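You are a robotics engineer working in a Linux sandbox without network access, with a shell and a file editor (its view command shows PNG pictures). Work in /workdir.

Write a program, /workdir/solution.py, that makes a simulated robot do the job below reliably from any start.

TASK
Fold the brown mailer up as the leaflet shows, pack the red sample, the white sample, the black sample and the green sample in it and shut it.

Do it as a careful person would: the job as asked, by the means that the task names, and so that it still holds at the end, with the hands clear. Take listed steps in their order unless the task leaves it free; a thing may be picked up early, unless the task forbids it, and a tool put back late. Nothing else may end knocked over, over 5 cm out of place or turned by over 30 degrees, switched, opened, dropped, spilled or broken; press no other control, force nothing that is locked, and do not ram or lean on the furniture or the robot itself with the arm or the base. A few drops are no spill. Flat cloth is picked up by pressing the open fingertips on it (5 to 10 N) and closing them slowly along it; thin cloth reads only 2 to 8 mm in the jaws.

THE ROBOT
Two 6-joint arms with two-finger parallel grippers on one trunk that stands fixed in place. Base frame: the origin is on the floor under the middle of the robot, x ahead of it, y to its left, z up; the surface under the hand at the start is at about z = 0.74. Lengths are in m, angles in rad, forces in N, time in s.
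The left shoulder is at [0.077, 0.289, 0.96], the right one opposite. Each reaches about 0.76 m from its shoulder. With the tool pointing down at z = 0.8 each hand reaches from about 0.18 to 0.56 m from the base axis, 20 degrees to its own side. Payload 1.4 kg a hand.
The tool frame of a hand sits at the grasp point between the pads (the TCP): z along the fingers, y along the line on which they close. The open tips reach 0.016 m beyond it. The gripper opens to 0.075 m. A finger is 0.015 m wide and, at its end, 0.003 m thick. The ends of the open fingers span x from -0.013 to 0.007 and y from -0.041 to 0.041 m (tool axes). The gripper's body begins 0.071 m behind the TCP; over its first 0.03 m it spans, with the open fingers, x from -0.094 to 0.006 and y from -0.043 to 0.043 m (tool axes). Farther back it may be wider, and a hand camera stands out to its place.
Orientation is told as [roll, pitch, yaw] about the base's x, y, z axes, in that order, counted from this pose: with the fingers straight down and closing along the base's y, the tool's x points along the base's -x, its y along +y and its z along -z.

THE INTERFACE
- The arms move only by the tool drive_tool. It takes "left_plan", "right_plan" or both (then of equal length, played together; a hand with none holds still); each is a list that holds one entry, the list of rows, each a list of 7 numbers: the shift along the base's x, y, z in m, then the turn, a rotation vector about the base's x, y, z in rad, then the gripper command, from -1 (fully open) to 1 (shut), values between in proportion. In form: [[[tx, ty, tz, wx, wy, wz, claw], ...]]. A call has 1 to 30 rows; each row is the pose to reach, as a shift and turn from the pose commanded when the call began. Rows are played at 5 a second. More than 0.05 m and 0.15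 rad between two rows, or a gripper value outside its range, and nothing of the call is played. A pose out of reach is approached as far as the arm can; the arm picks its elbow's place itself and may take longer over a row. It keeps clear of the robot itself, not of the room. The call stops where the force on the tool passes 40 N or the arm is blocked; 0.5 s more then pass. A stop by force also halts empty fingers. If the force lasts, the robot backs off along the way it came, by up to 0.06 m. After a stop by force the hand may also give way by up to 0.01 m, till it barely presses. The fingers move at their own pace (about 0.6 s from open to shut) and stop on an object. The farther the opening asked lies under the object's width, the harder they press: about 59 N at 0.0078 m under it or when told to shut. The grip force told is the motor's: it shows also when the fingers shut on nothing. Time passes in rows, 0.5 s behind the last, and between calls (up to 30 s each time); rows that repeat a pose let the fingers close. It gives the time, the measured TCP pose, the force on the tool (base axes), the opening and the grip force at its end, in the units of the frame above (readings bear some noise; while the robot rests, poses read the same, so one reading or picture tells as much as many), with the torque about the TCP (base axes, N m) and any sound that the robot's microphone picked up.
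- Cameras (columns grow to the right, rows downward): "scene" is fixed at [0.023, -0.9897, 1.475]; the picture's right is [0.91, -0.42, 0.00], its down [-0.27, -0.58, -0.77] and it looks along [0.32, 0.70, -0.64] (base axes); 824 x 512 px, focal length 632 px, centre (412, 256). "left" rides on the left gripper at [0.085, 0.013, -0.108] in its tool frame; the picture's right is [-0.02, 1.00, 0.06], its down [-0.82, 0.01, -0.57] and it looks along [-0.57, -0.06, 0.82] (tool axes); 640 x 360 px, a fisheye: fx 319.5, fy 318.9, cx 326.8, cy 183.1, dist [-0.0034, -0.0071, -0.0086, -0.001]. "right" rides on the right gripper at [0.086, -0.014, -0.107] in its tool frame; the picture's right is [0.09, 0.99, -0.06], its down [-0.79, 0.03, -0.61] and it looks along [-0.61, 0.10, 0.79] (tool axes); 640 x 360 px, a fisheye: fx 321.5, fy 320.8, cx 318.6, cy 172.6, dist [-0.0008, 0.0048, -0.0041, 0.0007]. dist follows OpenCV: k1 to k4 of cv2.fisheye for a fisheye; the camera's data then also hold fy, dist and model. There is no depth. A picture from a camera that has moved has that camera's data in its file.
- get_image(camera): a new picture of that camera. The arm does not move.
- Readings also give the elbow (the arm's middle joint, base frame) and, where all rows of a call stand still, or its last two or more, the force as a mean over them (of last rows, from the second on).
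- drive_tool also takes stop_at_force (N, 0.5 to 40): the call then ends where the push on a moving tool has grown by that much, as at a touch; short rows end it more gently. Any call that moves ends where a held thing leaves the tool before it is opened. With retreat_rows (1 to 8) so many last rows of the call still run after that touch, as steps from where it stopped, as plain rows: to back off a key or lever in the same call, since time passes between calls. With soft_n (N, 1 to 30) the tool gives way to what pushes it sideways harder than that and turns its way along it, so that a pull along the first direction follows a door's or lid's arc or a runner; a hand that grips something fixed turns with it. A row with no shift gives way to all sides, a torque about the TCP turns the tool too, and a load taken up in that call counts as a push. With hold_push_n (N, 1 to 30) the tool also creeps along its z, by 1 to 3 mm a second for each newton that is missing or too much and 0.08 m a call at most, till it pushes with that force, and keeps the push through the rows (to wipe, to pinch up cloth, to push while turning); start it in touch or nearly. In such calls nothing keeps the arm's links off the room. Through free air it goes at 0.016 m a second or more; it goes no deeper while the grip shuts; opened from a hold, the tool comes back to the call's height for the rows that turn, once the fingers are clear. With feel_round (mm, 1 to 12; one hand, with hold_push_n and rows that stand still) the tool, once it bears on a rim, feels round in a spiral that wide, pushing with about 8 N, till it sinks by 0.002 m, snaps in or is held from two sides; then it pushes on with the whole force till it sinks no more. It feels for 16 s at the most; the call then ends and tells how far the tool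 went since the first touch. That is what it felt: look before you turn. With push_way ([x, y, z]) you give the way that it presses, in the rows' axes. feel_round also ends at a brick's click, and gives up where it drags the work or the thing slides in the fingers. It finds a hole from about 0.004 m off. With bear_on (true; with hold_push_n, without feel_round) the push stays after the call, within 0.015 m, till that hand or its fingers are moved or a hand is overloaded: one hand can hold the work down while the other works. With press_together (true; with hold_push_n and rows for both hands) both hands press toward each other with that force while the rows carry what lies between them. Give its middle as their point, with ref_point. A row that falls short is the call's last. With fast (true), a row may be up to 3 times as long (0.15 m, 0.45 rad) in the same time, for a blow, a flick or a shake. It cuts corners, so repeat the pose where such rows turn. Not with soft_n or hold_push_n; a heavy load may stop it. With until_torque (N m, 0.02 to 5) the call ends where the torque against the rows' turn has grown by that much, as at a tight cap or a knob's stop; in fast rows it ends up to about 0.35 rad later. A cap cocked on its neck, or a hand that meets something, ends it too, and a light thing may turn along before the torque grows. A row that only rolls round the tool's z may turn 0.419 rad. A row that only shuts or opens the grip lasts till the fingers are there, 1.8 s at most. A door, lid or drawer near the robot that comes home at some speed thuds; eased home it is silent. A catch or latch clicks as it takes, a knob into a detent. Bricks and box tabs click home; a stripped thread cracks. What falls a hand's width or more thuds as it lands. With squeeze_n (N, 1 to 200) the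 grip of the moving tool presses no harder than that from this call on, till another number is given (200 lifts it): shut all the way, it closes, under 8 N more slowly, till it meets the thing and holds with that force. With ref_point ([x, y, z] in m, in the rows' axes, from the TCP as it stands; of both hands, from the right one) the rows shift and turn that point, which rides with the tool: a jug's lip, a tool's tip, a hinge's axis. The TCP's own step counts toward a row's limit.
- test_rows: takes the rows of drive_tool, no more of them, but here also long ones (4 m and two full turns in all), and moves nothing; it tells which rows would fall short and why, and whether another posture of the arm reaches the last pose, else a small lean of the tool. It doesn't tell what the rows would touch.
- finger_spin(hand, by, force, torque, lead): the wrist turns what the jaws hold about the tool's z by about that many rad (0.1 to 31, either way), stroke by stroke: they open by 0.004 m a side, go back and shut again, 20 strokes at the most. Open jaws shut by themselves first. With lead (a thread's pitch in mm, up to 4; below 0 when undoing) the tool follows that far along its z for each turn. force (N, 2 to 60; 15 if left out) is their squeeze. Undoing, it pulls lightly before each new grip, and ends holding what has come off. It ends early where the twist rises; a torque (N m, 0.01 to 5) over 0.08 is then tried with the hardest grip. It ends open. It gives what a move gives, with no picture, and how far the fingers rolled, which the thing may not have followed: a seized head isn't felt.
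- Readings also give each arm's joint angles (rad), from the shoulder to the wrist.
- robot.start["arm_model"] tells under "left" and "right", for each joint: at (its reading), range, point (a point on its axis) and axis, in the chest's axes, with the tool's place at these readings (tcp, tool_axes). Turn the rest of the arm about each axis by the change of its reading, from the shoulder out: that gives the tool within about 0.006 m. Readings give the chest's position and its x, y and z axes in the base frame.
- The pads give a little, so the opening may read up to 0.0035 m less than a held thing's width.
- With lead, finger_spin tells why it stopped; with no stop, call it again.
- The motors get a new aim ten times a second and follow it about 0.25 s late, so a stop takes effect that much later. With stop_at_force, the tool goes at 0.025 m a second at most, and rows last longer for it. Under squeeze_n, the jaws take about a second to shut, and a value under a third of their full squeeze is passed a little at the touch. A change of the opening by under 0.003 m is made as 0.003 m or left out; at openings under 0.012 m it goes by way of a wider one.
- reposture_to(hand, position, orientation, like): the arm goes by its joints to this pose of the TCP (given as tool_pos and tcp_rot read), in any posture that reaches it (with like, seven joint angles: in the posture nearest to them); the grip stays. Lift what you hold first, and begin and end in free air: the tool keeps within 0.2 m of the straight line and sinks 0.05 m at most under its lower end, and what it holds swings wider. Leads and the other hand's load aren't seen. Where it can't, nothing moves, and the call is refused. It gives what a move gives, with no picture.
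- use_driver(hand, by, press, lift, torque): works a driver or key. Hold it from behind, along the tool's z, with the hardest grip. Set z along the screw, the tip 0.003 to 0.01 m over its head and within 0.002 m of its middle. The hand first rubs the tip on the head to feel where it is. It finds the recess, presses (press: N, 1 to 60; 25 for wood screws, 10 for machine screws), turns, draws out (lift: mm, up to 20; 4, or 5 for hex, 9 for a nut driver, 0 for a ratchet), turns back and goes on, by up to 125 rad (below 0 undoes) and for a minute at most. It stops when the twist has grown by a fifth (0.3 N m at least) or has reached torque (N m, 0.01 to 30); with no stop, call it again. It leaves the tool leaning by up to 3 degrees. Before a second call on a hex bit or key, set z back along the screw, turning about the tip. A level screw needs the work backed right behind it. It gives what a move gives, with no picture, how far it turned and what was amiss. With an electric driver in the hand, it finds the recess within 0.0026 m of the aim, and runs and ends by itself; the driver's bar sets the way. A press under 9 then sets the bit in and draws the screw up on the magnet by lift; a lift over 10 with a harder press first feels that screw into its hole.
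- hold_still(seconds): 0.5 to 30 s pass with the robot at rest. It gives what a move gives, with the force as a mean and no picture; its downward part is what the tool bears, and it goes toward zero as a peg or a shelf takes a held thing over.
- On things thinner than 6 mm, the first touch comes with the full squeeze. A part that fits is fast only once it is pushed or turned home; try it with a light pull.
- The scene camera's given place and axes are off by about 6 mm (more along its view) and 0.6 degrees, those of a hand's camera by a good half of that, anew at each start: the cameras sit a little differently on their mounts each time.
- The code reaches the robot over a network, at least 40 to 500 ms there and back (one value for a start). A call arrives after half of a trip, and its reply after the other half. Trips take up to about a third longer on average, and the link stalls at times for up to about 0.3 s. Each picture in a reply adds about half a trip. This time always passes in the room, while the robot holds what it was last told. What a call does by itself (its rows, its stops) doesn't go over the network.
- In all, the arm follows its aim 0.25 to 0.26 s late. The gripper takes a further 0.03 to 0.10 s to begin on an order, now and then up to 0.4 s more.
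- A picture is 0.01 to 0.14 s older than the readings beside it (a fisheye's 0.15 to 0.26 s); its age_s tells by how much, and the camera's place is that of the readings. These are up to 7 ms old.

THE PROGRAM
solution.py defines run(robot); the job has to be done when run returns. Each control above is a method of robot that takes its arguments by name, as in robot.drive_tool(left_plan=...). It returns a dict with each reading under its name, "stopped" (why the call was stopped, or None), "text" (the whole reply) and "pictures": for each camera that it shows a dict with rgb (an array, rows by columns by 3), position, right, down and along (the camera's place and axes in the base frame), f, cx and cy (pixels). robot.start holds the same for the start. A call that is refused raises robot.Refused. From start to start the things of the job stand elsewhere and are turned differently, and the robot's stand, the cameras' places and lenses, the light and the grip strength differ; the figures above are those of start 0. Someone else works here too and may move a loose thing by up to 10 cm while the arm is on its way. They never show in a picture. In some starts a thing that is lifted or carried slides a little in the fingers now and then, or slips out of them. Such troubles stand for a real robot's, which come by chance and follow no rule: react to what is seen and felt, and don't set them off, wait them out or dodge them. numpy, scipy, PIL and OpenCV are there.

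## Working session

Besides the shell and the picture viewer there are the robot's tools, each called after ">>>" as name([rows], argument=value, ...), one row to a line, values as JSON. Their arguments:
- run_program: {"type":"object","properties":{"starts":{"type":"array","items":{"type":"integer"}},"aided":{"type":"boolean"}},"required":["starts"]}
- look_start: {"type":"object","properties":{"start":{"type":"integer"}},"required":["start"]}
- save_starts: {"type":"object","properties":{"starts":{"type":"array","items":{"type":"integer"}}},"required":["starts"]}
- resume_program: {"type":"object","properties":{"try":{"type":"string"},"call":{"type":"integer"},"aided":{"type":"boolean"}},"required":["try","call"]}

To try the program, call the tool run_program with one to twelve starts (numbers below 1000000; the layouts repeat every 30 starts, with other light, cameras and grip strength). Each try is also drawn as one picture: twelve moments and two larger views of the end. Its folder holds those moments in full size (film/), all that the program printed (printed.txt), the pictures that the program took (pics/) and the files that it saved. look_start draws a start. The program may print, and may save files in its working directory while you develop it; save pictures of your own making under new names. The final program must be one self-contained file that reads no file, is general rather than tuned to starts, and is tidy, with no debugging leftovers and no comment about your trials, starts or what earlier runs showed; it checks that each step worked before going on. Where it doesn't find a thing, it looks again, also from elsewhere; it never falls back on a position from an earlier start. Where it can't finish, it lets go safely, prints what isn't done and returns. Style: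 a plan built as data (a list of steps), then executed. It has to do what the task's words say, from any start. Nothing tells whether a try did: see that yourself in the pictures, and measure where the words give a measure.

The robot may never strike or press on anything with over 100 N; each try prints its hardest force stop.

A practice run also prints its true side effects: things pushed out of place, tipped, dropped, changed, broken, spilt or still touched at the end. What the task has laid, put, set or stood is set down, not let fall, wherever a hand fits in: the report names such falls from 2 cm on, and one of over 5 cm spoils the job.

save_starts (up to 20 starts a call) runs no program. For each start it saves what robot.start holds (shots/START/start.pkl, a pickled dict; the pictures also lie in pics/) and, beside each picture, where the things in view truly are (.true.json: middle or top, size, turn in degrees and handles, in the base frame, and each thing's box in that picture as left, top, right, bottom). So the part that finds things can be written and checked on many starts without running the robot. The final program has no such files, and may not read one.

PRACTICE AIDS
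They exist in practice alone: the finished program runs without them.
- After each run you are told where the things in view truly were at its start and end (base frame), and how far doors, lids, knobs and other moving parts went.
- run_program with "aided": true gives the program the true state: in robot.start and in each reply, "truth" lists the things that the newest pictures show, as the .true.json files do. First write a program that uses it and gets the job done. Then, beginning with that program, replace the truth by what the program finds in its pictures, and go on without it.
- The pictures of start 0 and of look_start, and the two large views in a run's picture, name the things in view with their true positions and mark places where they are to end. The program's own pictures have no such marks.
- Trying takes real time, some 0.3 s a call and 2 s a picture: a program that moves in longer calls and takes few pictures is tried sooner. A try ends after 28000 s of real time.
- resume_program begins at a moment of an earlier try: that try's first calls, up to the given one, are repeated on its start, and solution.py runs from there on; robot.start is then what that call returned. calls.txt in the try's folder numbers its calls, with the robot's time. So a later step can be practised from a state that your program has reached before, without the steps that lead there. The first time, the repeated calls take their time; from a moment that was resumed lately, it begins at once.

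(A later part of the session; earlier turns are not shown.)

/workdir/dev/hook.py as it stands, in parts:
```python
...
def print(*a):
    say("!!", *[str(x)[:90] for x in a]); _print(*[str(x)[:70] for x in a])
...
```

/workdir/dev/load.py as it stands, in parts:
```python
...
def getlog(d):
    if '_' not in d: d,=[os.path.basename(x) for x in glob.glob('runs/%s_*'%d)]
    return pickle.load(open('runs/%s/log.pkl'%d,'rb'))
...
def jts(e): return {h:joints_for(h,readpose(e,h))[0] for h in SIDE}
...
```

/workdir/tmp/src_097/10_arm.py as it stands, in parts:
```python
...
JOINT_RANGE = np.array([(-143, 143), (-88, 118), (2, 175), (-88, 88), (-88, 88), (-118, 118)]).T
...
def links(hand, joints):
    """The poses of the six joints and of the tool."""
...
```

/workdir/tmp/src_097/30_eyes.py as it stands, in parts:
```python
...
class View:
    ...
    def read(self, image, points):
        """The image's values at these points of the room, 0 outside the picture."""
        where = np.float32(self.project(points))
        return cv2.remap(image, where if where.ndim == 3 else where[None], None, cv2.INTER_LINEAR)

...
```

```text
truly, at the end (base frame, m): brown mailer right wall top middle [0.384, -0.102, 0.805], turned to 88.7 degrees (shut 90.0, open 0.0); brown mailer left wall top middle [0.378, 0.098, 0.805], turned to 88.6 degrees (shut 90.0, open 0.0); brown mailer right lid wing middle [0.384, -0.093, 0.779], turned to 91.3 degrees (shut 90.0, open 0.0); brown mailer left lid wing middle [0.379, 0.089, 0.779], turned to 91.9 degrees (shut 90.0, open 0.0); brown mailer right outer wall middle [0.384, -0.105, 0.774], turned to 89.6 degrees (shut 90.0, open 0.0); brown mailer left outer wall middle [0.378, 0.102, 0.774], turned to 89.6 degrees (shut 90.0, open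 0.0); brown mailer right inner wall middle [0.384, -0.098, 0.774], turned to 90.7 degrees (shut 90.0, open 0.0); brown mailer left inner wall middle [0.378, 0.095, 0.774], turned to 90.7 degrees (shut 90.0, open 0.0); brown mailer lid middle [0.381, -0.002, 0.803], turned to 90.9 degrees (shut 90.0, open 0.0); brown mailer front wall middle [0.317, -0.004, 0.773], turned to 89.2 degrees (shut 90.0, open 0.0); brown mailer tuck flap middle [0.32, -0.003, 0.772], turned to 88.7 degrees (shut 90.0, open 0.0); brown mailer back wall middle [0.445, 0.0, 0.774], turned to 91.2 degrees (shut 90.0, open 0.0)
truly, parts that move: brown mailer right outer wall turns from 90 (shut) to 0 (open) degrees: 0 at the start, 0 to 90.3 on the way, 89.6 at the end; brown mailer right wall top turns from 90 (shut) to 0 (open) degrees: 0 at the start, 0 to 97 on the way, 88.7 at the end; brown mailer right front ear turns from 90 (shut) to 0 (open) degrees: -0 at the start, -0 to 90.8 on the way, 89.6 at the end; brown mailer right inner wall turns from 90 (shut) to 0 (open) degrees: 0 at the start, 0 to 110 on the way, 90.7 at the end; brown mailer right back ear turns from 90 (shut) to 0 (open) degrees: 0 at the start, 0 to 90.5 on the way, 89.6 at the end; brown mailer front wall turns from 90 (shut) to 0 (open) degrees: 0 at the start, 0 to 92.1 on the way, 89.2 at the end; brown mailer back wall turns from 90 (shut) to 0 (open) degrees: -0 at the start, -0 to 91.2 on the way, 91.2 at the end; brown mailer left front ear turns from 90 (shut) to 0 (open) degrees: -0 at the start, -0 to 95.2 on the way, 89.6 at the end
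move samples out of the way: the black sample is not in the fingers
fold the right back ear: stopped in row 12 (right hand): the arm was b
fold the wings and the flap: stopped in row 7 (right hand): the arm wa
fold the wings and the flap: stopped in row 8 (right hand): the arm wa
fold the wings and the flap: stopped in row 8 (right hand): the arm wa
fold the wings and the flap: stopped in row 8 (right hand): the arm wa
The mailer is folded, packed and shut.

start 142: the program ran to its end; ended at 709 s after 346 calls; force stops 0; side effects: none; picture: runs/097_start142/film.png
truly, at the start (base frame, m): brown mailer middle [0.438, 0.112, 0.741], turned -90.0 degrees; red sample middle [0.373, -0.223, 0.748], turned -97.0 degrees; brown mailer inside top [0.442, 0.112, 0.742], turned -90.0 degrees; white sample middle [0.584, 0.371, 0.748], turned 128.0 degrees; black sample middle [0.458, -0.318, 0.748], turned 105.0 degrees; green sample middle [0.392, 0.497, 0.748], turned 27.0 degrees; brown mailer left front ear middle [0.343, 0.24, 0.741], turned to -0.0 degrees (shut 90.0, open 0.0); brown mailer right front ear middle [0.344, -0.017, 0.741], turned to -0.0 degrees (shut 90.0, open 0.0); brown mailer left outer wall middle [0.437, 0.247, 0.741], turned to 0.0 degrees (shut 90.0, open 0.0); brown mailer front wall middle [0.343, 0.111, 0.741], turned to 0.0 degrees (shut 90.0, open 0.0); brown mailer left wall top middle [0.437, 0.282, 0.741], turned to 0.0 degrees (shut 90.0, open 0.0); brown mailer left inner wall middle [0.437, 0.316, 0.741], turned to 0.0 degrees (shut 90.0, open 0.0); brown mailer right wall top middle [0.439, -0.058, 0.741], turned to 0.0 degrees (shut 90.0, open 0.0); brown mailer right inner wall middle [0.439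, -0.092, 0.741], turned to 0.0 degrees (shut 90.0, open 0.0); brown mailer right outer wall middle [0.439, -0.023, 0.741], turned to 0.0 degrees (shut 90.0, open 0.0); brown mailer left back ear middle [0.531, 0.241, 0.741], turned to 0.0 degrees (shut 90.0, open 0.0)
truly, at the end (base frame, m): brown mailer right wall top middle [0.383, -0.1, 0.804], turned to 90.7 degrees (shut 90.0, open 0.0); brown mailer left wall top middle [0.383, 0.101, 0.804], turned to 87.9 degrees (shut 90.0, open 0.0); brown mailer right lid wing middle [0.383, -0.091, 0.778], turned to 91.2 degrees (shut 90.0, open 0.0); brown mailer left lid wing middle [0.383, 0.092, 0.778], turned to 91.6 degrees (shut 90.0, open 0.0); brown mailer right outer wall middle [0.383, -0.103, 0.772], turned to 89.6 degrees (shut 90.0, open 0.0); brown mailer right inner wall middle [0.383, -0.096, 0.773], turned to 88.7 degrees (shut 90.0, open 0.0); brown mailer left outer wall middle [0.383, 0.104, 0.772], turned to 89.6 degrees (shut 90.0, open 0.0); brown mailer left inner wall middle [0.383, 0.097, 0.773], turned to 91.4 degrees (shut 90.0, open 0.0); brown mailer lid middle [0.383, 0.0, 0.801], turned to 90.9 degrees (shut 90.0, open 0.0); brown mailer front wall middle [0.319, 0.0, 0.772], turned to 89.2 degrees (shut 90.0, open 0.0); brown mailer tuck flap middle [0.322, 0.0, 0.771], turned to 88.7 degrees (shut 90.0, open 0.0); brown mailer back wall middle [0.446, 0.001, 0.772], turned to 91.2 degrees (shut 90.0, open 0.0)
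truly, parts that move: brown mailer left front ear turns from 90 (shut) to 0 (open) degrees: -0 at the start, -0 to 91.8 on the way, 89.6 at the end; brown mailer right front ear turns from 90 (shut) to 0 (open) degrees: -0 at the start, -0 to 90.6 on the way, 89.6 at the end; brown mailer left outer wall turns from 90 (shut) to 0 (open) degrees: 0 at the start, 0 to 90.4 on the way, 89.6 at the end; brown mailer front wall turns from 90 (shut) to 0 (open) degrees: 0 at the start, 0 to 90.7 on the way, 89.2 at the end; brown mailer left wall top turns from 90 (shut) to 0 (open) degrees: 0 at the start, 0 to 98.1 on the way, 87.9 at the end; brown mailer left inner wall turns from 90 (shut) to 0 (open) degrees: 0 at the start, 0 to 108 on the way, 91.4 at the end; brown mailer right wall top turns from 90 (shut) to 0 (open) degrees: 0 at the start, -0.1 to 98 on the way, 90.7 at the end; brown mailer right inner wall turns from 90 (shut) to 0 (open) degrees: 0 at the start, 0 to 107.4 on the way, 88.7 at the end
The mailer is folded, packed and shut.

start 143: the program ran to its end; ended at 718 s after 337 calls; force stops 0; side effects: none; picture: runs/097_start143/film.png
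truly, at the start (base frame, m): brown mailer middle [0.413, -0.149, 0.733], turned -95.0 degrees; red sample middle [0.235, -0.424, 0.74], turned -61.0 degrees; brown mailer inside top [0.417, -0.15, 0.734], turned -95.0 degrees; white sample middle [0.422, 0.15, 0.74], turned -126.0 degrees; black sample middle [0.365, -0.461, 0.74], turned 137.0 degrees; green sample middle [0.397, 0.32, 0.74], turned -171.0 degrees; brown mailer left front ear middle [0.33, -0.014, 0.733], turned to -0.0 degrees (shut 90.0, open 0.0); brown mailer right front ear middle [0.309, -0.27, 0.733], turned to -0.0 degrees (shut 90.0, open 0.0); brown mailer right outer wall middle [0.403, -0.284, 0.733], turned to 0.0 degrees (shut 90.0, open 0.0); brown mailer front wall middle [0.318, -0.142, 0.733], turned to 0.0 degrees (shut 90.0, open 0.0); brown mailer left outer wall middle [0.424, -0.015, 0.733], turned to 0.0 degrees (shut 90.0, open 0.0); brown mailer left wall top middle [0.427, 0.02, 0.733], turned to 0.0 degrees (shut 90.0, open 0.0); brown mailer right wall top middle [0.4, -0.319, 0.733], turned to 0.0 degrees (shut 90.0, open 0.0); brown mailer left inner wall middle [0.429, 0.054, 0.733], turned to 0.0 degrees (shut 90.0, open 0.0); brown mailer right inner wall middle [0.397, -0.353, 0.733], turned to 0.0 degrees (shut 90.0, open 0.0); brown mailer right back ear middle [0.497, -0.285, 0.733], turned to 0.0 degrees (shut 90.0, open 0.0)
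truly, at the end (base frame, m): brown mailer right wall top middle [0.387, -0.102, 0.796], turned to 88.3 degrees (shut 90.0, open 0.0); brown mailer left wall top middle [0.387, 0.099, 0.796], turned to 89.3 degrees (shut 90.0, open 0.0); brown mailer right lid wing middle [0.387, -0.093, 0.77], turned to 91.3 degrees (shut 90.0, open 0.0); brown mailer left lid wing middle [0.386, 0.09, 0.77], turned to 91.8 degrees (shut 90.0, open 0.0); brown mailer right outer wall middle [0.387, -0.105, 0.764], turned to 89.6 degrees (shut 90.0, open 0.0); brown mailer right inner wall middle [0.387, -0.098, 0.765], turned to 91.1 degrees (shut 90.0, open 0.0); brown mailer left outer wall middle [0.387, 0.102, 0.764], turned to 89.6 degrees (shut 90.0, open 0.0); brown mailer left inner wall middle [0.387, 0.095, 0.765], turned to 90.0 degrees (shut 90.0, open 0.0); brown mailer lid middle [0.387, -0.001, 0.793], turned to 90.9 degrees (shut 90.0, open 0.0); brown mailer front wall middle [0.322, -0.001, 0.764], turned to 89.2 degrees (shut 90.0, open 0.0); brown mailer tuck flap middle [0.325, -0.001, 0.763], turned to 88.7 degrees (shut 90.0, open 0.0); brown mailer back wall middle [0.45, -0.001, 0.764], turned to 91.2 degrees (shut 90.0, open 0.0); white spirit bottle middle [0.477, 0.5, 0.854], turned 163.0 degrees
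truly, parts that move: brown mailer left front ear turns from 90 (shut) to 0 (open) degrees: -0 at the start, -0 to 93.7 on the way, 89.6 at the end; brown mailer right front ear turns from 90 (shut) to 0 (open) degrees: -0 at the start, -0 to 90.9 on the way, 89.6 at the end; brown mailer right outer wall turns from 90 (shut) to 0 (open) degrees: 0 at the start, 0 to 90.3 on the way, 89.6 at the end; brown mailer front wall turns from 90 (shut) to 0 (open) degrees: 0 at the start, 0 to 92.1 on the way, 89.2 at the end; brown mailer left outer wall turns from 90 (shut) to 0 (open) degrees: 0 at the start, 0 to 90.4 on the way, 89.6 at the end; brown mailer left wall top turns from 90 (shut) to 0 (open) degrees: 0 at the start, -0.1 to 98 on the way, 89.3 at the end; brown mailer right wall top turns from 90 (shut) to 0 (open) degrees: 0 at the start, 0 to 98.1 on the way, 88.3 at the end; brown mailer left inner wall turns from 90 (shut) to 0 (open) degrees: 0 at the start, 0 to 109.7 on the way, 90 at the end
The mailer is folded, packed and shut.

start 144: the program ran to its end; ended at 823 s after 347 calls; force stops 0; side effects: none; picture: runs/097_start144/film.png
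truly, at the start (base frame, m): brown mailer middle [0.372, 0.151, 0.738], turned -93.0 degrees; red sample middle [0.58, 0.446, 0.746], turned 89.0 degrees; brown mailer inside top [0.376, 0.15, 0.74], turned -93.0 degrees; white sample middle [0.516, -0.102, 0.746], turned 59.0 degrees; black sample middle [0.414, -0.187, 0.746], turned 12.0 degrees; green sample middle [0.313, 0.452, 0.746], turned 160.0 degrees; brown mailer right front ear middle [0.272, 0.026, 0.738], turned to -0.0 degrees (shut 90.0, open 0.0); brown mailer right wall top middle [0.365, -0.019, 0.738], turned to 0.0 degrees (shut 90.0, open 0.0); brown mailer right inner wall middle [0.363, -0.053, 0.738], turned to 0.0 degrees (shut 90.0, open 0.0); brown mailer right outer wall middle [0.366, 0.016, 0.738], turned to 0.0 degrees (shut 90.0, open 0.0); brown mailer front wall middle [0.277, 0.155, 0.738], turned to 0.0 degrees (shut 90.0, open 0.0); brown mailer right back ear middle [0.461, 0.018, 0.738], turned to 0.0 degrees (shut 90.0, open 0.0); brown mailer back wall middle [0.468, 0.146, 0.738], turned to -0.0 degrees (shut 90.0, open 0.0); brown mailer left inner wall middle [0.382, 0.355, 0.738], turned to 0.0 degrees (shut 90.0, open 0.0); brown mailer right lid wing middle [0.558, 0.027, 0.738], turned to 0.0 degrees (shut 90.0, open 0.0); brown mailer left wall top middle [0.38, 0.32, 0.738], turned to 0.0 degrees (shut 90.0, open 0.0)
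truly, at the end (base frame, m): brown mailer right wall top middle [0.383, -0.078, 0.801], turned to 89.7 degrees (shut 90.0, open 0.0); brown mailer left wall top middle [0.386, 0.122, 0.801], turned to 89.0 degrees (shut 90.0, open 0.0); brown mailer right lid wing middle [0.383, -0.069, 0.775], turned to 92.3 degrees (shut 90.0, open 0.0); brown mailer left lid wing middle [0.386, 0.113, 0.775], turned to 92.1 degrees (shut 90.0, open 0.0); brown mailer right outer wall middle [0.383, -0.081, 0.77], turned to 89.6 degrees (shut 90.0, open 0.0); brown mailer left outer wall middle [0.386, 0.126, 0.77], turned to 89.6 degrees (shut 90.0, open 0.0); brown mailer right inner wall middle [0.383, -0.074, 0.77], turned to 89.7 degrees (shut 90.0, open 0.0); brown mailer left inner wall middle [0.386, 0.119, 0.77], turned to 90.4 degrees (shut 90.0, open 0.0); brown mailer lid middle [0.385, 0.022, 0.799], turned to 90.9 degrees (shut 90.0, open 0.0); brown mailer front wall middle [0.32, 0.023, 0.769], turned to 89.2 degrees (shut 90.0, open 0.0); brown mailer tuck flap middle [0.323, 0.023, 0.768], turned to 88.7 degrees (shut 90.0, open 0.0); brown mailer back wall middle [0.448, 0.022, 0.77], turned to 91.2 degrees (shut 90.0, open 0.0); wood stain tin middle [0.383, -0.417, 0.796], turned 2.0 degrees; glue bottle middle [0.542, -0.395, 0.824], turned -146.0 degrees
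truly, parts that move: brown mailer right front ear turns from 90 (shut) to 0 (open) degrees: -0 at the start, -0 to 90.7 on the way, 89.6 at the end; brown mailer right wall top turns from 90 (shut) to 0 (open) degrees: 0 at the start, -0.2 to 97.8 on the way, 89.7 at the end; brown mailer right inner wall turns from 90 (shut) to 0 (open) degrees: 0 at the start, 0 to 109.5 on the way, 89.7 at the end; brown mailer right outer wall turns from 90 (shut) to 0 (open) degrees: 0 at the start, 0 to 90.3 on the way, 89.6 at the end; brown mailer front wall turns from 90 (shut) to 0 (open) degrees: 0 at the start, 0 to 92.1 on the way, 89.2 at the end; brown mailer right back ear turns from 90 (shut) to 0 (open) degrees: 0 at the start, 0 to 90 on the way, 89.6 at the end; brown mailer back wall turns from 90 (shut) to 0 (open) degrees: -0 at the start, -0.2 to 91.2 on the way, 91.2 at the end; brown mailer left inner wall turns from 90 (shut) to 0 (open) degrees: 0 at the start, 0 to 107 on the way, 90.4 at the end
The mailer is folded, packed and shut.

start 145: the program ran to its end; ended at 698 s after 347 calls; force stops 0; side effects: none; picture: runs/097_start145/film.png
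truly, at the start (base frame, m): brown mailer middle [0.404, 0.026, 0.739], turned -59.0 degrees; red sample middle [0.368, -0.314, 0.747], turned -40.0 degrees; brown mailer inside top [0.407, 0.028, 0.741], turned -59.0 degrees; white sample middle [0.414, 0.47, 0.747], turned -147.0 degrees; black sample middle [0.499, 0.373, 0.747], turned -89.0 degrees; green sample middle [0.516, -0.257, 0.747], turned 64.0 degrees; brown mailer front wall middle [0.322, -0.023, 0.739], turned to 0.0 degrees (shut 90.0, open 0.0); brown mailer right front ear middle [0.39, -0.133, 0.739], turned to -0.0 degrees (shut 90.0, open 0.0); brown mailer right outer wall middle [0.474, -0.089, 0.739], turned to 0.0 degrees (shut 90.0, open 0.0); brown mailer left wall top middle [0.315, 0.171, 0.739], turned to 0.0 degrees (shut 90.0, open 0.0); brown mailer left inner wall middle [0.297, 0.201, 0.739], turned to 0.0 degrees (shut 90.0, open 0.0); brown mailer left outer wall middle [0.333, 0.142, 0.739], turned to 0.0 degrees (shut 90.0, open 0.0); brown mailer right wall top middle [0.492, -0.119, 0.739], turned to 0.0 degrees (shut 90.0, open 0.0); brown mailer left front ear middle [0.256, 0.087, 0.739], turned to -0.0 degrees (shut 90.0, open 0.0); brown mailer right inner wall middle [0.51, -0.148, 0.739], turned to 0.0 degrees (shut 90.0, open 0.0); brown mailer left back ear middle [0.417, 0.185, 0.739], turned to 0.0 degrees (shut 90.0, open 0.0)
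truly, at the end (base frame, m): brown mailer left wall top middle [0.385, 0.099, 0.802], turned to 88.9 degrees (shut 90.0, open 0.0); brown mailer right wall top middle [0.385, -0.101, 0.803], turned to 88.6 degrees (shut 90.0, open 0.0); brown mailer left lid wing middle [0.385, 0.091, 0.777], turned to 91.5 degrees (shut 90.0, open 0.0); brown mailer right lid wing middle [0.385, -0.092, 0.777], turned to 91.2 degrees (shut 90.0, open 0.0); brown mailer left outer wall middle [0.385, 0.103, 0.771], turned to 89.6 degrees (shut 90.0, open 0.0); brown mailer left inner wall middle [0.385, 0.096, 0.772], turned to 90.4 degrees (shut 90.0, open 0.0); brown mailer right outer wall middle [0.385, -0.104, 0.771], turned to 89.6 degrees (shut 90.0, open 0.0); brown mailer right inner wall middle [0.385, -0.097, 0.772], turned to 90.7 degrees (shut 90.0, open 0.0); brown mailer lid middle [0.385, -0.001, 0.8], turned to 90.9 degrees (shut 90.0, open 0.0); brown mailer front wall middle [0.32, -0.001, 0.771], turned to 89.2 degrees (shut 90.0, open 0.0); brown mailer tuck flap middle [0.323, -0.001, 0.77], turned to 88.7 degrees (shut 90.0, open 0.0); glue bottle middle [0.34, -0.52, 0.825], turned -147.0 degrees
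truly, parts that move: brown mailer front wall turns from 90 (shut) to 0 (open) degrees: 0 at the start, 0 to 92 on the way, 89.2 at the end; brown mailer right front ear turns from 90 (shut) to 0 (open) degrees: -0 at the start, -0 to 90.9 on the way, 89.6 at the end; brown mailer right outer wall turns from 90 (shut) to 0 (open) degrees: 0 at the start, 0 to 90.3 on the way, 89.6 at the end; brown mailer left wall top turns from 90 (shut) to 0 (open) degrees: 0 at the start, 0 to 97.9 on the way, 88.9 at the end; brown mailer left inner wall turns from 90 (shut) to 0 (open) degrees: 0 at the start, 0 to 111.1 on the way, 90.4 at the end; brown mailer left outer wall turns from 90 (shut) to 0 (open) degrees: 0 at the start, 0 to 90.3 on the way, 89.6 at the end; brown mailer right wall top turns from 90 (shut) to 0 (open) degrees: 0 at the start, 0 to 98.8 on the way, 88.6 at the end; brown mailer left front ear turns from 90 (shut) to 0 (open) degrees: -0 at the start, -0 to 96.3 on the way, 89.6 at the end
The mailer is folded, packed and shut.

start 146: the program ran to its end; ended at 677 s after 338 calls; force stops 0; side effects: none; picture: runs/097_start146/film.png
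truly, at the start (base frame, m): brown mailer middle [0.41, 0.069, 0.738], turned -92.0 degrees; red sample middle [0.392, 0.388, 0.745], turned 0.0 degrees; brown mailer inside top [0.414, 0.069, 0.739], turned -92.0 degrees; white sample middle [0.592, 0.298, 0.745], turned -43.0 degrees; black sample middle [0.585, -0.261, 0.745], turned -169.0 degrees; green sample middle [0.493, -0.345, 0.745], turned 89.0 degrees; brown mailer front wall middle [0.315, 0.073, 0.738], turned to 0.0 degrees (shut 90.0, open 0.0); brown mailer left front ear middle [0.321, 0.201, 0.738], turned to -0.0 degrees (shut 90.0, open 0.0); brown mailer left outer wall middle [0.415, 0.204, 0.738], turned to 0.0 degrees (shut 90.0, open 0.0); brown mailer left wall top middle [0.416, 0.239, 0.738], turned to 0.0 degrees (shut 90.0, open 0.0); brown mailer left inner wall middle [0.418, 0.273, 0.738], turned to 0.0 degrees (shut 90.0, open 0.0); brown mailer right front ear middle [0.311, -0.056, 0.738], turned to -0.0 degrees (shut 90.0, open 0.0); brown mailer back wall middle [0.506, 0.066, 0.738], turned to -0.0 degrees (shut 90.0, open 0.0); brown mailer left back ear middle [0.509, 0.194, 0.738], turned to 0.0 degrees (shut 90.0, open 0.0); brown mailer right outer wall middle [0.405, -0.066, 0.738], turned to 0.0 degrees (shut 90.0, open 0.0); brown mailer right wall top middle [0.404, -0.101, 0.738], turned to 0.0 degrees (shut 90.0, open 0.0)
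truly, at the end (base frame, m): brown mailer right wall top middle [0.388, -0.097, 0.801], turned to 90.3 degrees (shut 90.0, open 0.0); brown mailer left wall top middle [0.385, 0.104, 0.801], turned to 89.6 degrees (shut 90.0, open 0.0); brown mailer right front ear middle [0.352, -0.097, 0.769], turned to 89.6 degrees (shut 90.0, open 0.0); brown mailer right lid wing middle [0.387, -0.088, 0.775], turned to 91.4 degrees (shut 90.0, open 0.0); brown mailer left lid wing middle [0.385, 0.095, 0.775], turned to 91.6 degrees (shut 90.0, open 0.0); brown mailer right outer wall middle [0.388, -0.1, 0.77], turned to 89.6 degrees (shut 90.0, open 0.0); brown mailer right inner wall middle [0.388, -0.093, 0.77], turned to 89.0 degrees (shut 90.0, open 0.0); brown mailer left outer wall middle [0.385, 0.107, 0.77], turned to 89.6 degrees (shut 90.0, open 0.0); brown mailer left inner wall middle [0.385, 0.1, 0.77], turned to 89.8 degrees (shut 90.0, open 0.0); brown mailer lid middle [0.387, 0.004, 0.799], turned to 90.9 degrees (shut 90.0, open 0.0); brown mailer front wall middle [0.322, 0.003, 0.769], turned to 89.2 degrees (shut 90.0, open 0.0); brown mailer tuck flap middle [0.325, 0.003, 0.768], turned to 88.7 degrees (shut 90.0, open 0.0); brown mailer back wall middle [0.45, 0.004, 0.77], turned to 91.2 degrees (shut 90.0, open 0.0)
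truly, parts that move: brown mailer front wall turns from 90 (shut) to 0 (open) degrees: 0 at the start, 0 to 89.9 on the way, 89.2 at the end; brown mailer left front ear turns from 90 (shut) to 0 (open) degrees: -0 at the start, -0 to 93.8 on the way, 89.6 at the end; brown mailer left outer wall turns from 90 (shut) to 0 (open) degrees: 0 at the start, 0 to 90.4 on the way, 89.6 at the end; brown mailer left wall top turns from 90 (shut) to 0 (open) degrees: 0 at the start, 0 to 97.7 on the way, 89.6 at the end; brown mailer left inner wall turns from 90 (shut) to 0 (open) degrees: 0 at the start, 0 to 109.2 on the way, 89.8 at the end; brown mailer right front ear turns from 90 (shut) to 0 (open) degrees: -0 at the start, -0 to 91 on the way, 89.6 at the end; brown mailer back wall turns from 90 (shut) to 0 (open) degrees: -0 at the start, -0 to 91.2 on the way, 91.2 at the end; brown mailer left back ear turns from 90 (shut) to 0 (open) degrees: 0 at the start, 0 to 95 on the way, 89.6 at the end
pack the white sample: the white sample is not in the fingers
The mailer is folded, packed and shut.

start 147: the program ran to its end; ended at 788 s after 392 calls; force stops 0; side effects: none; picture: runs/097_start147/film.png
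truly, at the start (base frame, m): brown mailer middle [0.318, 0.076, 0.741], turned -95.0 degrees; red sample middle [0.45, -0.268, 0.749], turned 125.0 degrees; brown mailer inside top [0.322, 0.075, 0.743], turned -95.0 degrees; white sample middle [0.537, -0.25, 0.749], turned 138.0 degrees; black sample middle [0.245, 0.377, 0.749], turned 110.0 degrees; green sample middle [0.59, 0.256, 0.749], turned -99.0 degrees; brown mailer right wall top middle [0.303, -0.093, 0.741], turned to 0.0 degrees (shut 90.0, open 0.0); brown mailer right outer wall middle [0.306, -0.059, 0.741], turned to 0.0 degrees (shut 90.0, open 0.0); brown mailer left outer wall middle [0.331, 0.21, 0.741], turned to 0.0 degrees (shut 90.0, open 0.0); brown mailer right inner wall middle [0.299, -0.128, 0.741], turned to 0.0 degrees (shut 90.0, open 0.0); brown mailer left back ear middle [0.424, 0.195, 0.741], turned to 0.0 degrees (shut 90.0, open 0.0); brown mailer left wall top middle [0.334, 0.245, 0.741], turned to 0.0 degrees (shut 90.0, open 0.0); brown mailer right back ear middle [0.4, -0.061, 0.741], turned to 0.0 degrees (shut 90.0, open 0.0); brown mailer left inner wall middle [0.337, 0.279, 0.741], turned to 0.0 degrees (shut 90.0, open 0.0); brown mailer right front ear middle [0.213, -0.044, 0.741], turned to -0.0 degrees (shut 90.0, open 0.0); brown mailer left front ear middle [0.236, 0.212, 0.741], turned to -0.0 degrees (shut 90.0, open 0.0)
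truly, at the end (base frame, m): brown mailer left wall top middle [0.38, 0.095, 0.804], turned to 89.7 degrees (shut 90.0, open 0.0); brown mailer right wall top middle [0.385, -0.105, 0.804], turned to 89.7 degrees (shut 90.0, open 0.0); brown mailer left lid wing middle [0.38, 0.086, 0.778], turned to 91.5 degrees (shut 90.0, open 0.0); brown mailer right lid wing middle [0.384, -0.096, 0.778], turned to 91.2 degrees (shut 90.0, open 0.0); brown mailer left outer wall middle [0.38, 0.099, 0.773], turned to 89.6 degrees (shut 90.0, open 0.0); brown mailer right outer wall middle [0.385, -0.108, 0.773], turned to 89.6 degrees (shut 90.0, open 0.0); brown mailer left inner wall middle [0.38, 0.091, 0.773], turned to 89.7 degrees (shut 90.0, open 0.0); brown mailer right inner wall middle [0.384, -0.101, 0.773], turned to 89.6 degrees (shut 90.0, open 0.0); brown mailer lid middle [0.383, -0.005, 0.802], turned to 90.9 degrees (shut 90.0, open 0.0); brown mailer front wall middle [0.318, -0.006, 0.772], turned to 89.2 degrees (shut 90.0, open 0.0); brown mailer tuck flap middle [0.321, -0.006, 0.771], turned to 88.7 degrees (shut 90.0, open 0.0); brown mailer back wall middle [0.446, -0.004, 0.773], turned to 91.2 degrees (shut 90.0, open 0.0)
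truly, parts that move: brown mailer right wall top turns from 90 (shut) to 0 (open) degrees: 0 at the start, -0.1 to 97.9 on the way, 89.7 at the end; brown mailer right outer wall turns from 90 (shut) to 0 (open) degrees: 0 at the start, 0 to 90.4 on the way, 89.6 at the end; brown mailer left outer wall turns from 90 (shut) to 0 (open) degrees: 0 at the start, 0 to 90.4 on the way, 89.6 at the end; brown mailer right inner wall turns from 90 (shut) to 0 (open) degrees: 0 at the start, 0 to 110.1 on the way, 89.6 at the end; brown mailer left back ear turns from 90 (shut) to 0 (open) degrees: 0 at the start, 0 to 90.7 on the way, 89.6 at the end; brown mailer left wall top turns from 90 (shut) to 0 (open) degrees: 0 at the start, 0 to 98.2 on the way, 89.7 at the end; brown mailer right back ear turns from 90 (shut) to 0 (open) degrees: 0 at the start, 0 to 90.4 on the way, 89.6 at the end; brown mailer left inner wall turns from 90 (shut) to 0 (open) degrees: 0 at the start, 0 to 108.1 on the way, 89.7 at the end
pack the red sample: the red sample is not where it was seen
pack the red sample: the red sample is not where it was seen
The mailer is folded, packed and shut.
```

```bash
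cd /workdir; cat runs/097_start141/out.txt | cut -c1-170; python - <<'E'
exec(open('dev/load.py').read())
L=getlog('097_start141')
for e in L:
    if e.get('stopped'):
        print(e['n'],e['where'],e['stopped']); print('   ',np.degrees(e['right_joint angles']),e['right_ft_force'],e['right_moment'], [l for l in e['text'].split('\n')[-3:]])
print(JOINT_RANGE)
E
```

```text
#21 22s 0 find the mailer and the  | [388  17 -18 743] err[ 0.4 -1.8 -0.6  1.3]
!! move samples out of the way: the black sample is not in the fingers
#46 90s 1 move samples out of the  | [388  17 -18 743] err[ 0.4 -1.8 -0.6  1.3]
#67 121s 2 slide the mailer between | [388  30  -4 743] err[ 0.6 -1.4 -0.3  1.3]
#85 145s 3 look at the mailer close | [388  30  -4 743] err[ 0.9 -0.6 -0.3  1. ]
#95 168s 4 fold the left front ear | [388  30  -4 743] err[ 1.3 -1.3 -0.3  1. ] lfe90
#101 186s 5 fold the left back ear | [388  30  -4 743] err[ 0.3 -0.3 -0.3  1. ] lbe90
#107 198s 6 curl the left side | [388  30  -4 743] err[ 0.3 -0.3 -0.3  1. ] lT16 lI7
#118 223s 7 fold the right front ear | [388  29  -4 743] err[ 0.4 -1.2 -0.3  1. ] rfe90
   #120 the right forearm leant on something, up to 13 N
   #120 stopped in row 12 (right hand): the arm was blocked (forearm on something outsid
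!! fold the right back ear: stopped in row 12 (right hand): the arm was blocked (forearm on s
   #125 the right forearm leant on something, up to 6 N
#140 273s 8 fold the right back ear | [389  30  -4 743] err[ 0.8 -0.8 -0.3  1. ] lbe87 rbe90
   gauge right top 26 true 17.4
#146 285s 9 curl the right side | [389  30  -4 743] err[ 0.8 -0.8 -0.3  1. ] rT17 rI6
   #181 heard: click, click
#187 400s 10 stand the walls up and l | [390  29  -4 743] err[ 1.2 -0.9  0.2  1. ] F90 lbe90 rO90 rT90 rI89
   #193 heard: click, click
#200 432s 11 lock the left side | [391  28  -4 743] err[ 0.8 -1.   0.2  1. ] lO90 lT90 lI90
#208 446s 12 set the box straight for | [391   1   0 743] err[ 1.4 -1.  -0.3  1. ]
#237 498s 13 pack the red sample | [389   8  -2 743] err[ 1.2 -1.1  0.1  1. ]
#277 567s 14 pack the white sample | [387   0   0 743] err[ 1.5 -0.8 -0.2  1. ]
#317 640s 15 pack the black sample | [385  -3   1 743] err[ 1.7 -1.1 -0.   1. ]
#346 689s 16 pack the green sample | [383  -1   0 743] err[ 1.4 -0.9  0.2  1. ]
#354 703s 17 set the box straight for | [388   0   0 743] err[ 1.1 -0.8 -0.6  1. ]
   #359 the right forearm leant on something, up to 12 N
   #359 stopped in row 7 (right hand): the arm was blocked; the commanded pose is now th
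!! fold the wings and the flap: stopped in row 7 (right hand): the arm was blocked; the comma
   #375 the right forearm leant on something, up to 12 N
   #375 stopped in row 8 (right hand): the arm was blocked; the commanded pose is now th
!! fold the wings and the flap: stopped in row 8 (right hand): the arm was blocked; the comma
   #391 the right forearm leant on something, up to 20 N
   #391 stopped in row 8 (right hand): the arm was blocked; the commanded pose is now th
!! fold the wings and the flap: stopped in row 8 (right hand): the arm was blocked; the comma
   #407 the right forearm leant on something, up to 10 N
   #407 stopped in row 8 (right hand): the arm was blocked; the commanded pose is now th
!! fold the wings and the flap: stopped in row 8 (right hand): the arm was blocked; the comma
   #423 the right forearm leant on something, up to 8 N
#441 893s 18 fold the wings and the f | [382  -3   1 743] err[ 1.4 -0.7 -0.7  1. ] TK44 lW92 rW91
#457 934s 19 shut the lid | [382  -3   1 743] err[ 1.5 -0.7 -0.7  1. ] B91 LID91 TK89
!! The mailer is folded, packed and shut.
real 1451s cpu 41s
120 fold_ear stopped in row 12 (right hand): the arm was blocked (forearm on something outside); the commanded pose is now the measured one
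    [  5.1  43.5   0.  103.5  14.2  51.   11.3] [0.0, 0.8, -0.1] [-0.02, 0.0, -0.03] ['chest axes: [[1.0, 0.0, 0.0], [0.0, 1.0, 0.0], [0.0, 0.0, 1.0]]', 'stops so far: 1', 'stopped in row 12 (right hand): the arm was blocked (forearm on something outside); the commanded pose is now the measured one']
359 fold_wing stopped in row 7 (right hand): the arm was blocked; the commanded pose is now the measured one
    [ 1.3 39.7  0.  79.2 57.  38.9 92.6] [2.3, -0.2, 1.0] [-0.02, 0.0, 0.03] ['chest axes: [[1.0, 0.0, 0.0], [0.0, 1.0, 0.0], [0.0, 0.0, 1.0]]', 'stops so far: 2', 'stopped in row 7 (right hand): the arm was blocked; the commanded pose is now the measured one']
375 fold_wing stopped in row 8 (right hand): the arm was blocked; the commanded pose is now the measured one
    [ 0.8 43.   0.  78.2 54.4 39.3 90.5] [-0.5, 0.7, -0.6] [0.04, -0.02, 0.01] ['chest axes: [[1.0, 0.0, 0.0], [0.0, 1.0, 0.0], [0.0, 0.0, 1.0]]', 'stops so far: 3', 'stopped in row 8 (right hand): the arm was blocked; the commanded pose is now the measured one']
391 fold_wing stopped in row 8 (right hand): the arm was blocked; the commanded pose is now the measured one
    [ 0.8 43.7  0.  77.1 57.1 39.3 90.7] [0.5, -0.9, -0.1] [0.02, 0.02, 0.01] ['chest axes: [[1.0, 0.0, 0.0], [0.0, 1.0, 0.0], [0.0, 0.0, 1.0]]', 'stops so far: 4', 'stopped in row 8 (right hand): the arm was blocked; the commanded pose is now the measured one']
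407 fold_wing stopped in row 8 (right hand): the arm was blocked; the commanded pose is now the measured one
    [ 0.9 44.4  0.  77.5 56.1 39.5 90.7] [0.4, 0.2, 0.2] [0.03, 0.01, -0.03] ['chest axes: [[1.0, 0.0, 0.0], [0.0, 1.0, 0.0], [0.0, 0.0, 1.0]]', 'stops so far: 5', 'stopped in row 8 (right hand): the arm was blocked; the commanded pose is now the measured one']
[[-143  -88    2  -88  -88 -118]
 [ 143  118  175   88   88  118]]
```

```bash
cd /workdir && cat src/70_lid.py src/10_arm.py
```

```text
# ---------------------------------------------------------------- shutting the lid

LID_HINGE, LID = shift(64, 0, 63.2), 124.3
TUCK_AT, FORK = 40, 62
ABOVE_LID = aim((-20, 110, 190), tilt(20, 8, -70), WIDEST)


def at_lid(before, y, up, inward, gap, forward=0, front_finger=False, force=(0, 0, 0), torque=0):
    """The hand coming from the side at the upright lid, its jaws closing across the lid."""
    return aim(carry(LID_HINGE, (-before, y, up)), tilt(inward, forward, 90), gap,
               (2, front_finger * (gap / 2 + 1.5), 15), force, (0, torque, 0))


def on_lid(gap=0, y=77, down=0, torque=0):
    return at_lid(0, y, 70, 65, gap, force=(0, 0, -down), torque=torque)


def on_flap(angle, gap=0, reach=28, y=52, down=0, torque=0):
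    return at_lid(reach * sin(angle), y, LID + reach * cos(angle), 55, gap, angle, force=(0, 0, -down),
                  torque=down * reach * sin(angle) - torque)


def over_wing(before, gap=WIDEST):
    return at_lid(before, 120, 135, 50, gap)


def behind_wing(angle, radius, gap, off=3, push=0):
    return at_lid(radius * sin(angle) - off * cos(angle), 92 + radius * cos(angle) + off * sin(angle), 68,
                  np.interp(angle, (30, 110), (48, 60)), gap, 0, True, (-push * cos(angle), -push * sin(angle), 0))


def fold_wing(job, hand):
    """Push a wing round and pinch it against the lid for a moment, so that it springs back to square."""
    at = behind_wing
    job.go(hand, [over_wing(0), over_wing(-57), at(0, 44, 75, 18)])
    job.go(hand, [at(0, 44, 75)] + [at(angle, 44, 75, push=2.5) for angle in (10, 30, 50)], speed=60)
    job.go(hand, [at(70, 44, 70, push=3), at(90, 44, 60, push=3), at(105, 42, 50, push=3), at(120, 42, 40, push=1.5),
                  at(135, 42, 33), at(150, 40, 23)], speed=60)
    job.go(hand, [at(180, 35, 0, 1.5)], wait=0.6)
    pinched = job.hands.gap(hand)
    job.go(hand, [at(150, 40, 26), at(120, 42, 46), at(95, 42, 60), at(60, 60, 75)])
    need(3.5 < pinched < 14, f"the {hand} wing was not folded over")
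    job.folds[f"{hand} wing"] = 92


def crease_lid(job):
    berth_box(job, 3)
    job.visit(over_wing(70))
    job.go("left", [over_wing(0, 60), on_lid(60, 95), on_lid(60)], wait=0.2)
    job.go("left", [on_lid()], wait=0.6)
    job.holds_card("left", "lid")
    job.go("left", [on_lid(down=6)])
    fold_wing(job, "right")
    job.go("right", [on_flap(0, 60, 35, 120), on_flap(0, 60), on_flap(0, 60), on_flap(0)], wait=0.6)
    job.holds_card("right", "flap")
    job.go("right", [on_flap(angle, torque=200) for angle in (15, 35, 55, 75, 84)], [on_lid(down=6, torque=200)], wait=3)
    job.go("right", [on_flap(65, torque=100), on_flap(44)], [on_lid(down=6)])
    job.folds["flap"] = 44
    job.go("right", [on_flap(44, down=6)], [on_lid(), on_lid(40), on_lid(40), on_lid(50, 100)])
    fold_wing(job, "left")
    job.go("right", [on_flap(44), on_flap(44, 50), on_flap(44, 50), on_flap(44, 50, 35, 120), over_wing(90)], [over_wing(90)])


def lid_creased(job):
    views = job.inspect()
    job.gauge(views, "lid", -20, 40, 2)
    job.gauge(views, "flap", 0, 90)
    return all([job.gauge(views, f"{hand} wing", 0, 120, 6) > 60 for hand in SIDE])


def on_rim(rise, out=0, down=0):
    return aim((-28, 100 + out, 64.5 + rise), tilt(55, 0, 90), 50, (-2, 0, 16), (0, 0, -down))


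def tucking(lid, flap, forward, bend=0, close=0, off=2):
    """The front fingertip on the flap, with the force that gives the torques bend at the flap and close at the lid."""
    frame = LID_HINGE @ turn(y=-lid) @ shift(z=LID) @ turn(y=-flap)
    across = bend / TUCK_AT
    along = (close - across * (TUCK_AT + LID * cos(flap))) / (LID * sin(flap))
    return aim(carry(frame, (off, 0, TUCK_AT)), tilt(26, forward, -90), FORK, (4, -FORK / 2 - 1, 16),
               frame[:3, :3] @ (-across, 0, along))


def pressing(lid, forward, push, gap=WIDEST, off=2):
    """The rear fingertip on the middle of the lid."""
    frame = LID_HINGE @ turn(y=-lid)
    return aim(carry(frame, (off, 0, LID / 2)), tilt(26, forward, -90), gap, (4, gap / 2 + 1, 16),
               frame[:3, :3] @ (-push, 0, 0))


def forking(lid, bend, push=3.7):
    """The front fingertip on the bent flap and the rear one on the lid, each pushing square on its panel."""
    front = tucking(lid, 112, lid - 51, bend, -bend / 6)
    return front._replace(wrench=front.wrench + pressing(lid, lid - 51, push, FORK).wrench)


def tuck_flap(job):
    """Lead the lid down by its flap and bend that on the way, so that it comes down behind the front wall."""
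    job.go("left", [on_rim(70, 22), on_rim(25, 18), on_rim(12), on_rim(6), on_rim(2), on_rim(0), on_rim(0, down=15)])
    need(job.hands.shortfall("left")[2] < 15, "the fingers have slipped off the rim")
    job.visit(aim((-20, 110, 265), tilt(20, 15, -45), WIDEST), hands=["right"])
    lid, flap = job.folds["lid"], job.folds["flap"]
    job.go("right", [tucking(lid, flap, 8, off=30), tucking(lid, flap, 8, off=12)])
    job.go("right", [tucking(lid + (48 - lid) * down, flap + (110 - flap) * bent, *rest) for down, bent, *rest in (
        (0, 0, 8), (0.29, 0.06, 6, 60, 190), (0.46, 0.33, 3, 120, 200), (0.62, 0.55, 0, 170, 200),
        (0.81, 0.77, 0, 185, 200), (1, 1, 2, 200, 200))], speed=50)
    for bend in (225, 265, 305, 350):
        job.go("right", [forking(54, bend)], speed=50)
        if job.hands.shortfall("right") @ job.eyes.mailer()[:3, :3] @ (cos(14), 0, -sin(14)) < 2:
            break
    else:
        raise Trouble("the flap does not bend")
    job.go("right", [forking(62, bend), forking(73, bend, 4.5)], speed=50)
    job.go("right", [pressing(76, 14, 4.5), pressing(80, 6, 5), pressing(85, 0, 5)], speed=50)
    job.go("right", [pressing(90, -4, 6)], [on_rim(0), on_rim(15, 20), on_rim(60, 25)], speed=80)


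def shut_lid(job):
    if job.folds["flap"] < 88:
        tuck_flap(job)
    else:
        job.visit(ABOVE_LID, hands=["right"])
        job.go("right", [pressing(job.folds["lid"], 0, 0, off=off) for off in (50, 20, 2)] + [pressing(90, -4, 6)], speed=50)
    job.go("right", [pressing(90, -4, 14)], speed=50, wait=8)
    job.go("right", [pressing(90, -4, 0), pressing(90, 0, 0, off=80), ABOVE_LID])


def lid_is_shut(job):
    tucked = [{"lid": lid, "flap": np.interp(lid, (64, 78, 91), (102, 99, 89))} for lid in range(64, 93, 2)]
    untucked = [{"lid": lid, "flap": flap} for lid, flap in grid(range(0, 67, 6), range(30, 81, 10))]
    job.inspect(tucked + untucked)
    return job.folds["lid"] > 85


# ---------------------------------------------------------------- the arms

SIDE = {"left": 1, "right": -1}
OTHER = {"left": "right", "right": "left"}
DOWN = np.diag([-1.0, 1, -1, 1])
UPPER_ARM, FOREARM, ELBOW_BEND, WRIST = 264, 252.2, 13.76, 74
WRIST_TO_TOOL = shift(44, 0, 166.7)
JOINT_RANGE = np.array([(-143, 143), (-88, 118), (2, 175), (-88, 88), (-88, 88), (-118, 118)]).T
JOINT_MIDDLE = np.array([0, 40, 86, 40, 0, 0])
JOINT_STIFFNESS = np.radians([80e3, 80e3, 80e3, 10e3, 10e3, 10e3])
JOINT_LAG = np.array([0.27, 0.27, 0.27, 0.3, 0.25, 0.3])
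WIDEST = 75
TIP = (2, 0, 16)


def arm_base(hand):
    return shift(60, 300 * SIDE[hand], 960)


def links(hand, joints):
    """The poses of the six joints and of the tool."""
    poses = [arm_base(hand) @ turn(z=joints[0])]
    for link in (shift(x=20) @ turn(y=joints[1]),
                 shift(z=UPPER_ARM) @ turn(y=joints[2] - ELBOW_BEND),
                 shift(z=FOREARM) @ turn(y=joints[3] + ELBOW_BEND),
                 shift(z=WRIST) @ turn(x=joints[4]),
                 turn(z=joints[5]),
                 WRIST_TO_TOOL):
        poses.append(poses[-1] @ link)
    return poses


def joints_for(hand, pose):
    """The joint angles for a pose of the tool, and about how many degrees they have to spare."""
    wrist = inv(arm_base(hand)) @ pose @ inv(WRIST_TO_TOOL)
    swing = atan(wrist[1, 3], wrist[0, 3])
    wrist = turn(z=-swing) @ wrist
    pitch = atan(wrist[0, 2], wrist[2, 2]) % 360
    out, up = wrist[0, 3] - 20 - WRIST * sin(pitch), wrist[2, 3] - WRIST * cos(pitch)
    bend = (out ** 2 + up ** 2 - UPPER_ARM ** 2 - FOREARM ** 2) / (2 * UPPER_ARM * FOREARM)
    bend = np.degrees(np.arccos(np.clip(bend, -1, 1)))
    shoulder = atan(out, up) - atan(FOREARM * sin(bend), UPPER_ARM + FOREARM * cos(bend))
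    elbow = bend + ELBOW_BEND
    joints = np.array([swing, shoulder, elbow, pitch - shoulder - elbow,
                       atan(-wrist[1, 2], norm(wrist[1, :2])), atan(wrist[1, 0], wrist[1, 1])])
    stretch = (UPPER_ARM + FOREARM - np.hypot(out, up)) / 2
    return joints, min(*(joints - JOINT_RANGE[0]), *(JOINT_RANGE[1] - joints), stretch)


def joint_torques(hand, joints, wrench):
    *poses, tool = links(hand, joints)
    return np.array([pose[:3, axis] @ (np.cross(tool[:3, 3] - pose[:3, 3], wrench[:3]) + wrench[3:])
                     for pose, axis in zip(poses, (2, 1, 1, 1, 0, 2))])


@lru_cache(None)
def hand_balls(gap):
    """Balls (x, y, z, radius) that cover a hand, in its tool frame; the last two are the camera."""
    balls = []
    for z in range(12, -70, -9):
        half = 1.5 + 0.1 * (16 - z)
        back = np.interp(z, (-50, -47, -39, -22, 0, 16), (-93, -75, -55, -33, -13, -2))
        for x in np.linspace(3, back + 4, int(-back / 10) + 2):
            balls += [(x, side * (gap / 2 + half), z, np.hypot(half, 5)) for side in (1, -1)]
    balls += [(x, y, -78, 13) for x in np.linspace(-86, -2, 6) for y in np.linspace(-40, 40, 5)]
    balls += [(-44, 0, z, 31) for z in (-110, -130, -150, -175)]
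    return np.array(balls + [(10, 0, -123, 16), (40, 0, -123, 16), (87, -9, -117, 27), (87, 9, -117, 27)])


def before_trunk(balls):
    """About how far the balls keep out of the room that the robot guards before its trunk."""
    x, _, z, radius = balls.T
    return np.maximum(x - radius - 176, 2 * (z - radius - 865)).min()


def arm_balls(hand, pose, gap):
    """Balls that cover a hand and its arm."""
    _, shoulder, elbow, wrist, knuckle = links(hand, joints_for(hand, pose)[0])[:5]
    balls = hand_balls(round(gap)).copy()
    balls[:, :3] = carry(pose, balls[:, :3])
    bones = ((shoulder, elbow, 9), (elbow, wrist, 9), (wrist, knuckle, 3), (knuckle, knuckle @ shift(x=-65), 3))
    arm = [(*point, 40) for a, b, count in bones for point in np.linspace(a[:3, 3], b[:3, 3], count)]
    return np.r_[arm, balls]
```

```bash
cd /workdir && grep -l "leant" runs/*/out.txt | head -30; grep -h "leant" runs/09[0-9]*/out.txt | head -20; ls runs/097_start141/film; python - <<'E'
exec(open('dev/load.py').read())
L=getlog('097_start141')
for e in L:
    if e['n'] in (120,125,359,375,423): print(e['n'],e['right_elbow'],e['right_tool_pos'],e['left_elbow'],e['left_tool_pos']); P=links('right',jts(e)['right']); print([p[:3,3].round() for p in P[2:]])
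E
```

```text
runs/008_start8/out.txt
runs/016_start8/out.txt
runs/059_start2/out.txt
runs/074_start21/out.txt
runs/084_start51/out.txt
runs/086_start36/out.txt
runs/090_start111/out.txt
runs/097_start141/out.txt
   #117 the right forearm leant on something, up to 13 N
   #133 the right forearm leant on something, up to 6 N
   #120 the right forearm leant on something, up to 13 N
   #125 the right forearm leant on something, up to 6 N
   #359 the right forearm leant on something, up to 12 N
   #375 the right forearm leant on something, up to 12 N
   #391 the right forearm leant on something, up to 20 N
   #407 the right forearm leant on something, up to 10 N
   #423 the right forearm leant on something, up to 8 N
00_0s.png
01_72s.png
02_112s.png
03_168s.png
04_237s.png
05_335s.png
06_432s.png
07_525s.png
08_619s.png
09_703s.png
10_838s.png
11_935s.png
120 [0.2609, -0.282, 1.1509] [0.4569, -0.1533, 0.7773] [0.264, 0.2159, 1.1309] [0.3883, 0.0705, 0.7634]
[array([ 261., -282., 1152.]), array([ 444., -266.,  979.]), array([ 467., -264.,  909.]), array([ 467., -264.,  909.]), array([ 457., -153.,  777.])]
125 [0.2101, -0.3141, 1.189] [0.4393, -0.2264, 0.8727] [0.2328, 0.2512, 1.17] [0.3943, 0.1185, 0.8705]
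[array([ 211., -314., 1189.]), array([ 436., -335., 1078.]), array([ 449., -337., 1005.]), array([ 449., -337., 1005.]), array([ 439., -226.,  873.])]
359 [0.2489, -0.2959, 1.1629] [0.5005, -0.1331, 0.9531] [0.2661, 0.2813, 1.1459] [0.4604, 0.0939, 0.8719]
[array([ 248., -296., 1163.]), array([ 492., -291., 1097.]), array([ 497., -291., 1023.]), array([ 497., -291., 1023.]), array([ 500., -133.,  953.])]
375 [0.26, -0.297, 1.1531] [0.5096, -0.1368, 0.9326] [0.2636, 0.2799, 1.1478] [0.4602, 0.092, 0.8727]
[array([ 260., -297., 1153.]), array([ 501., -294., 1078.]), array([ 506., -294., 1004.]), array([ 506., -294., 1004.]), array([ 510., -137.,  933.])]
423 [0.2769, -0.2991, 1.136] [0.5078, -0.1435, 0.8866] [0.262, 0.2811, 1.1498] [0.4595, 0.0933, 0.8715]
[array([ 277., -299., 1136.]), array([ 508., -299., 1036.]), array([ 509., -299.,  962.]), array([ 509., -299.,  962.]), array([ 508., -144.,  887.])]
```

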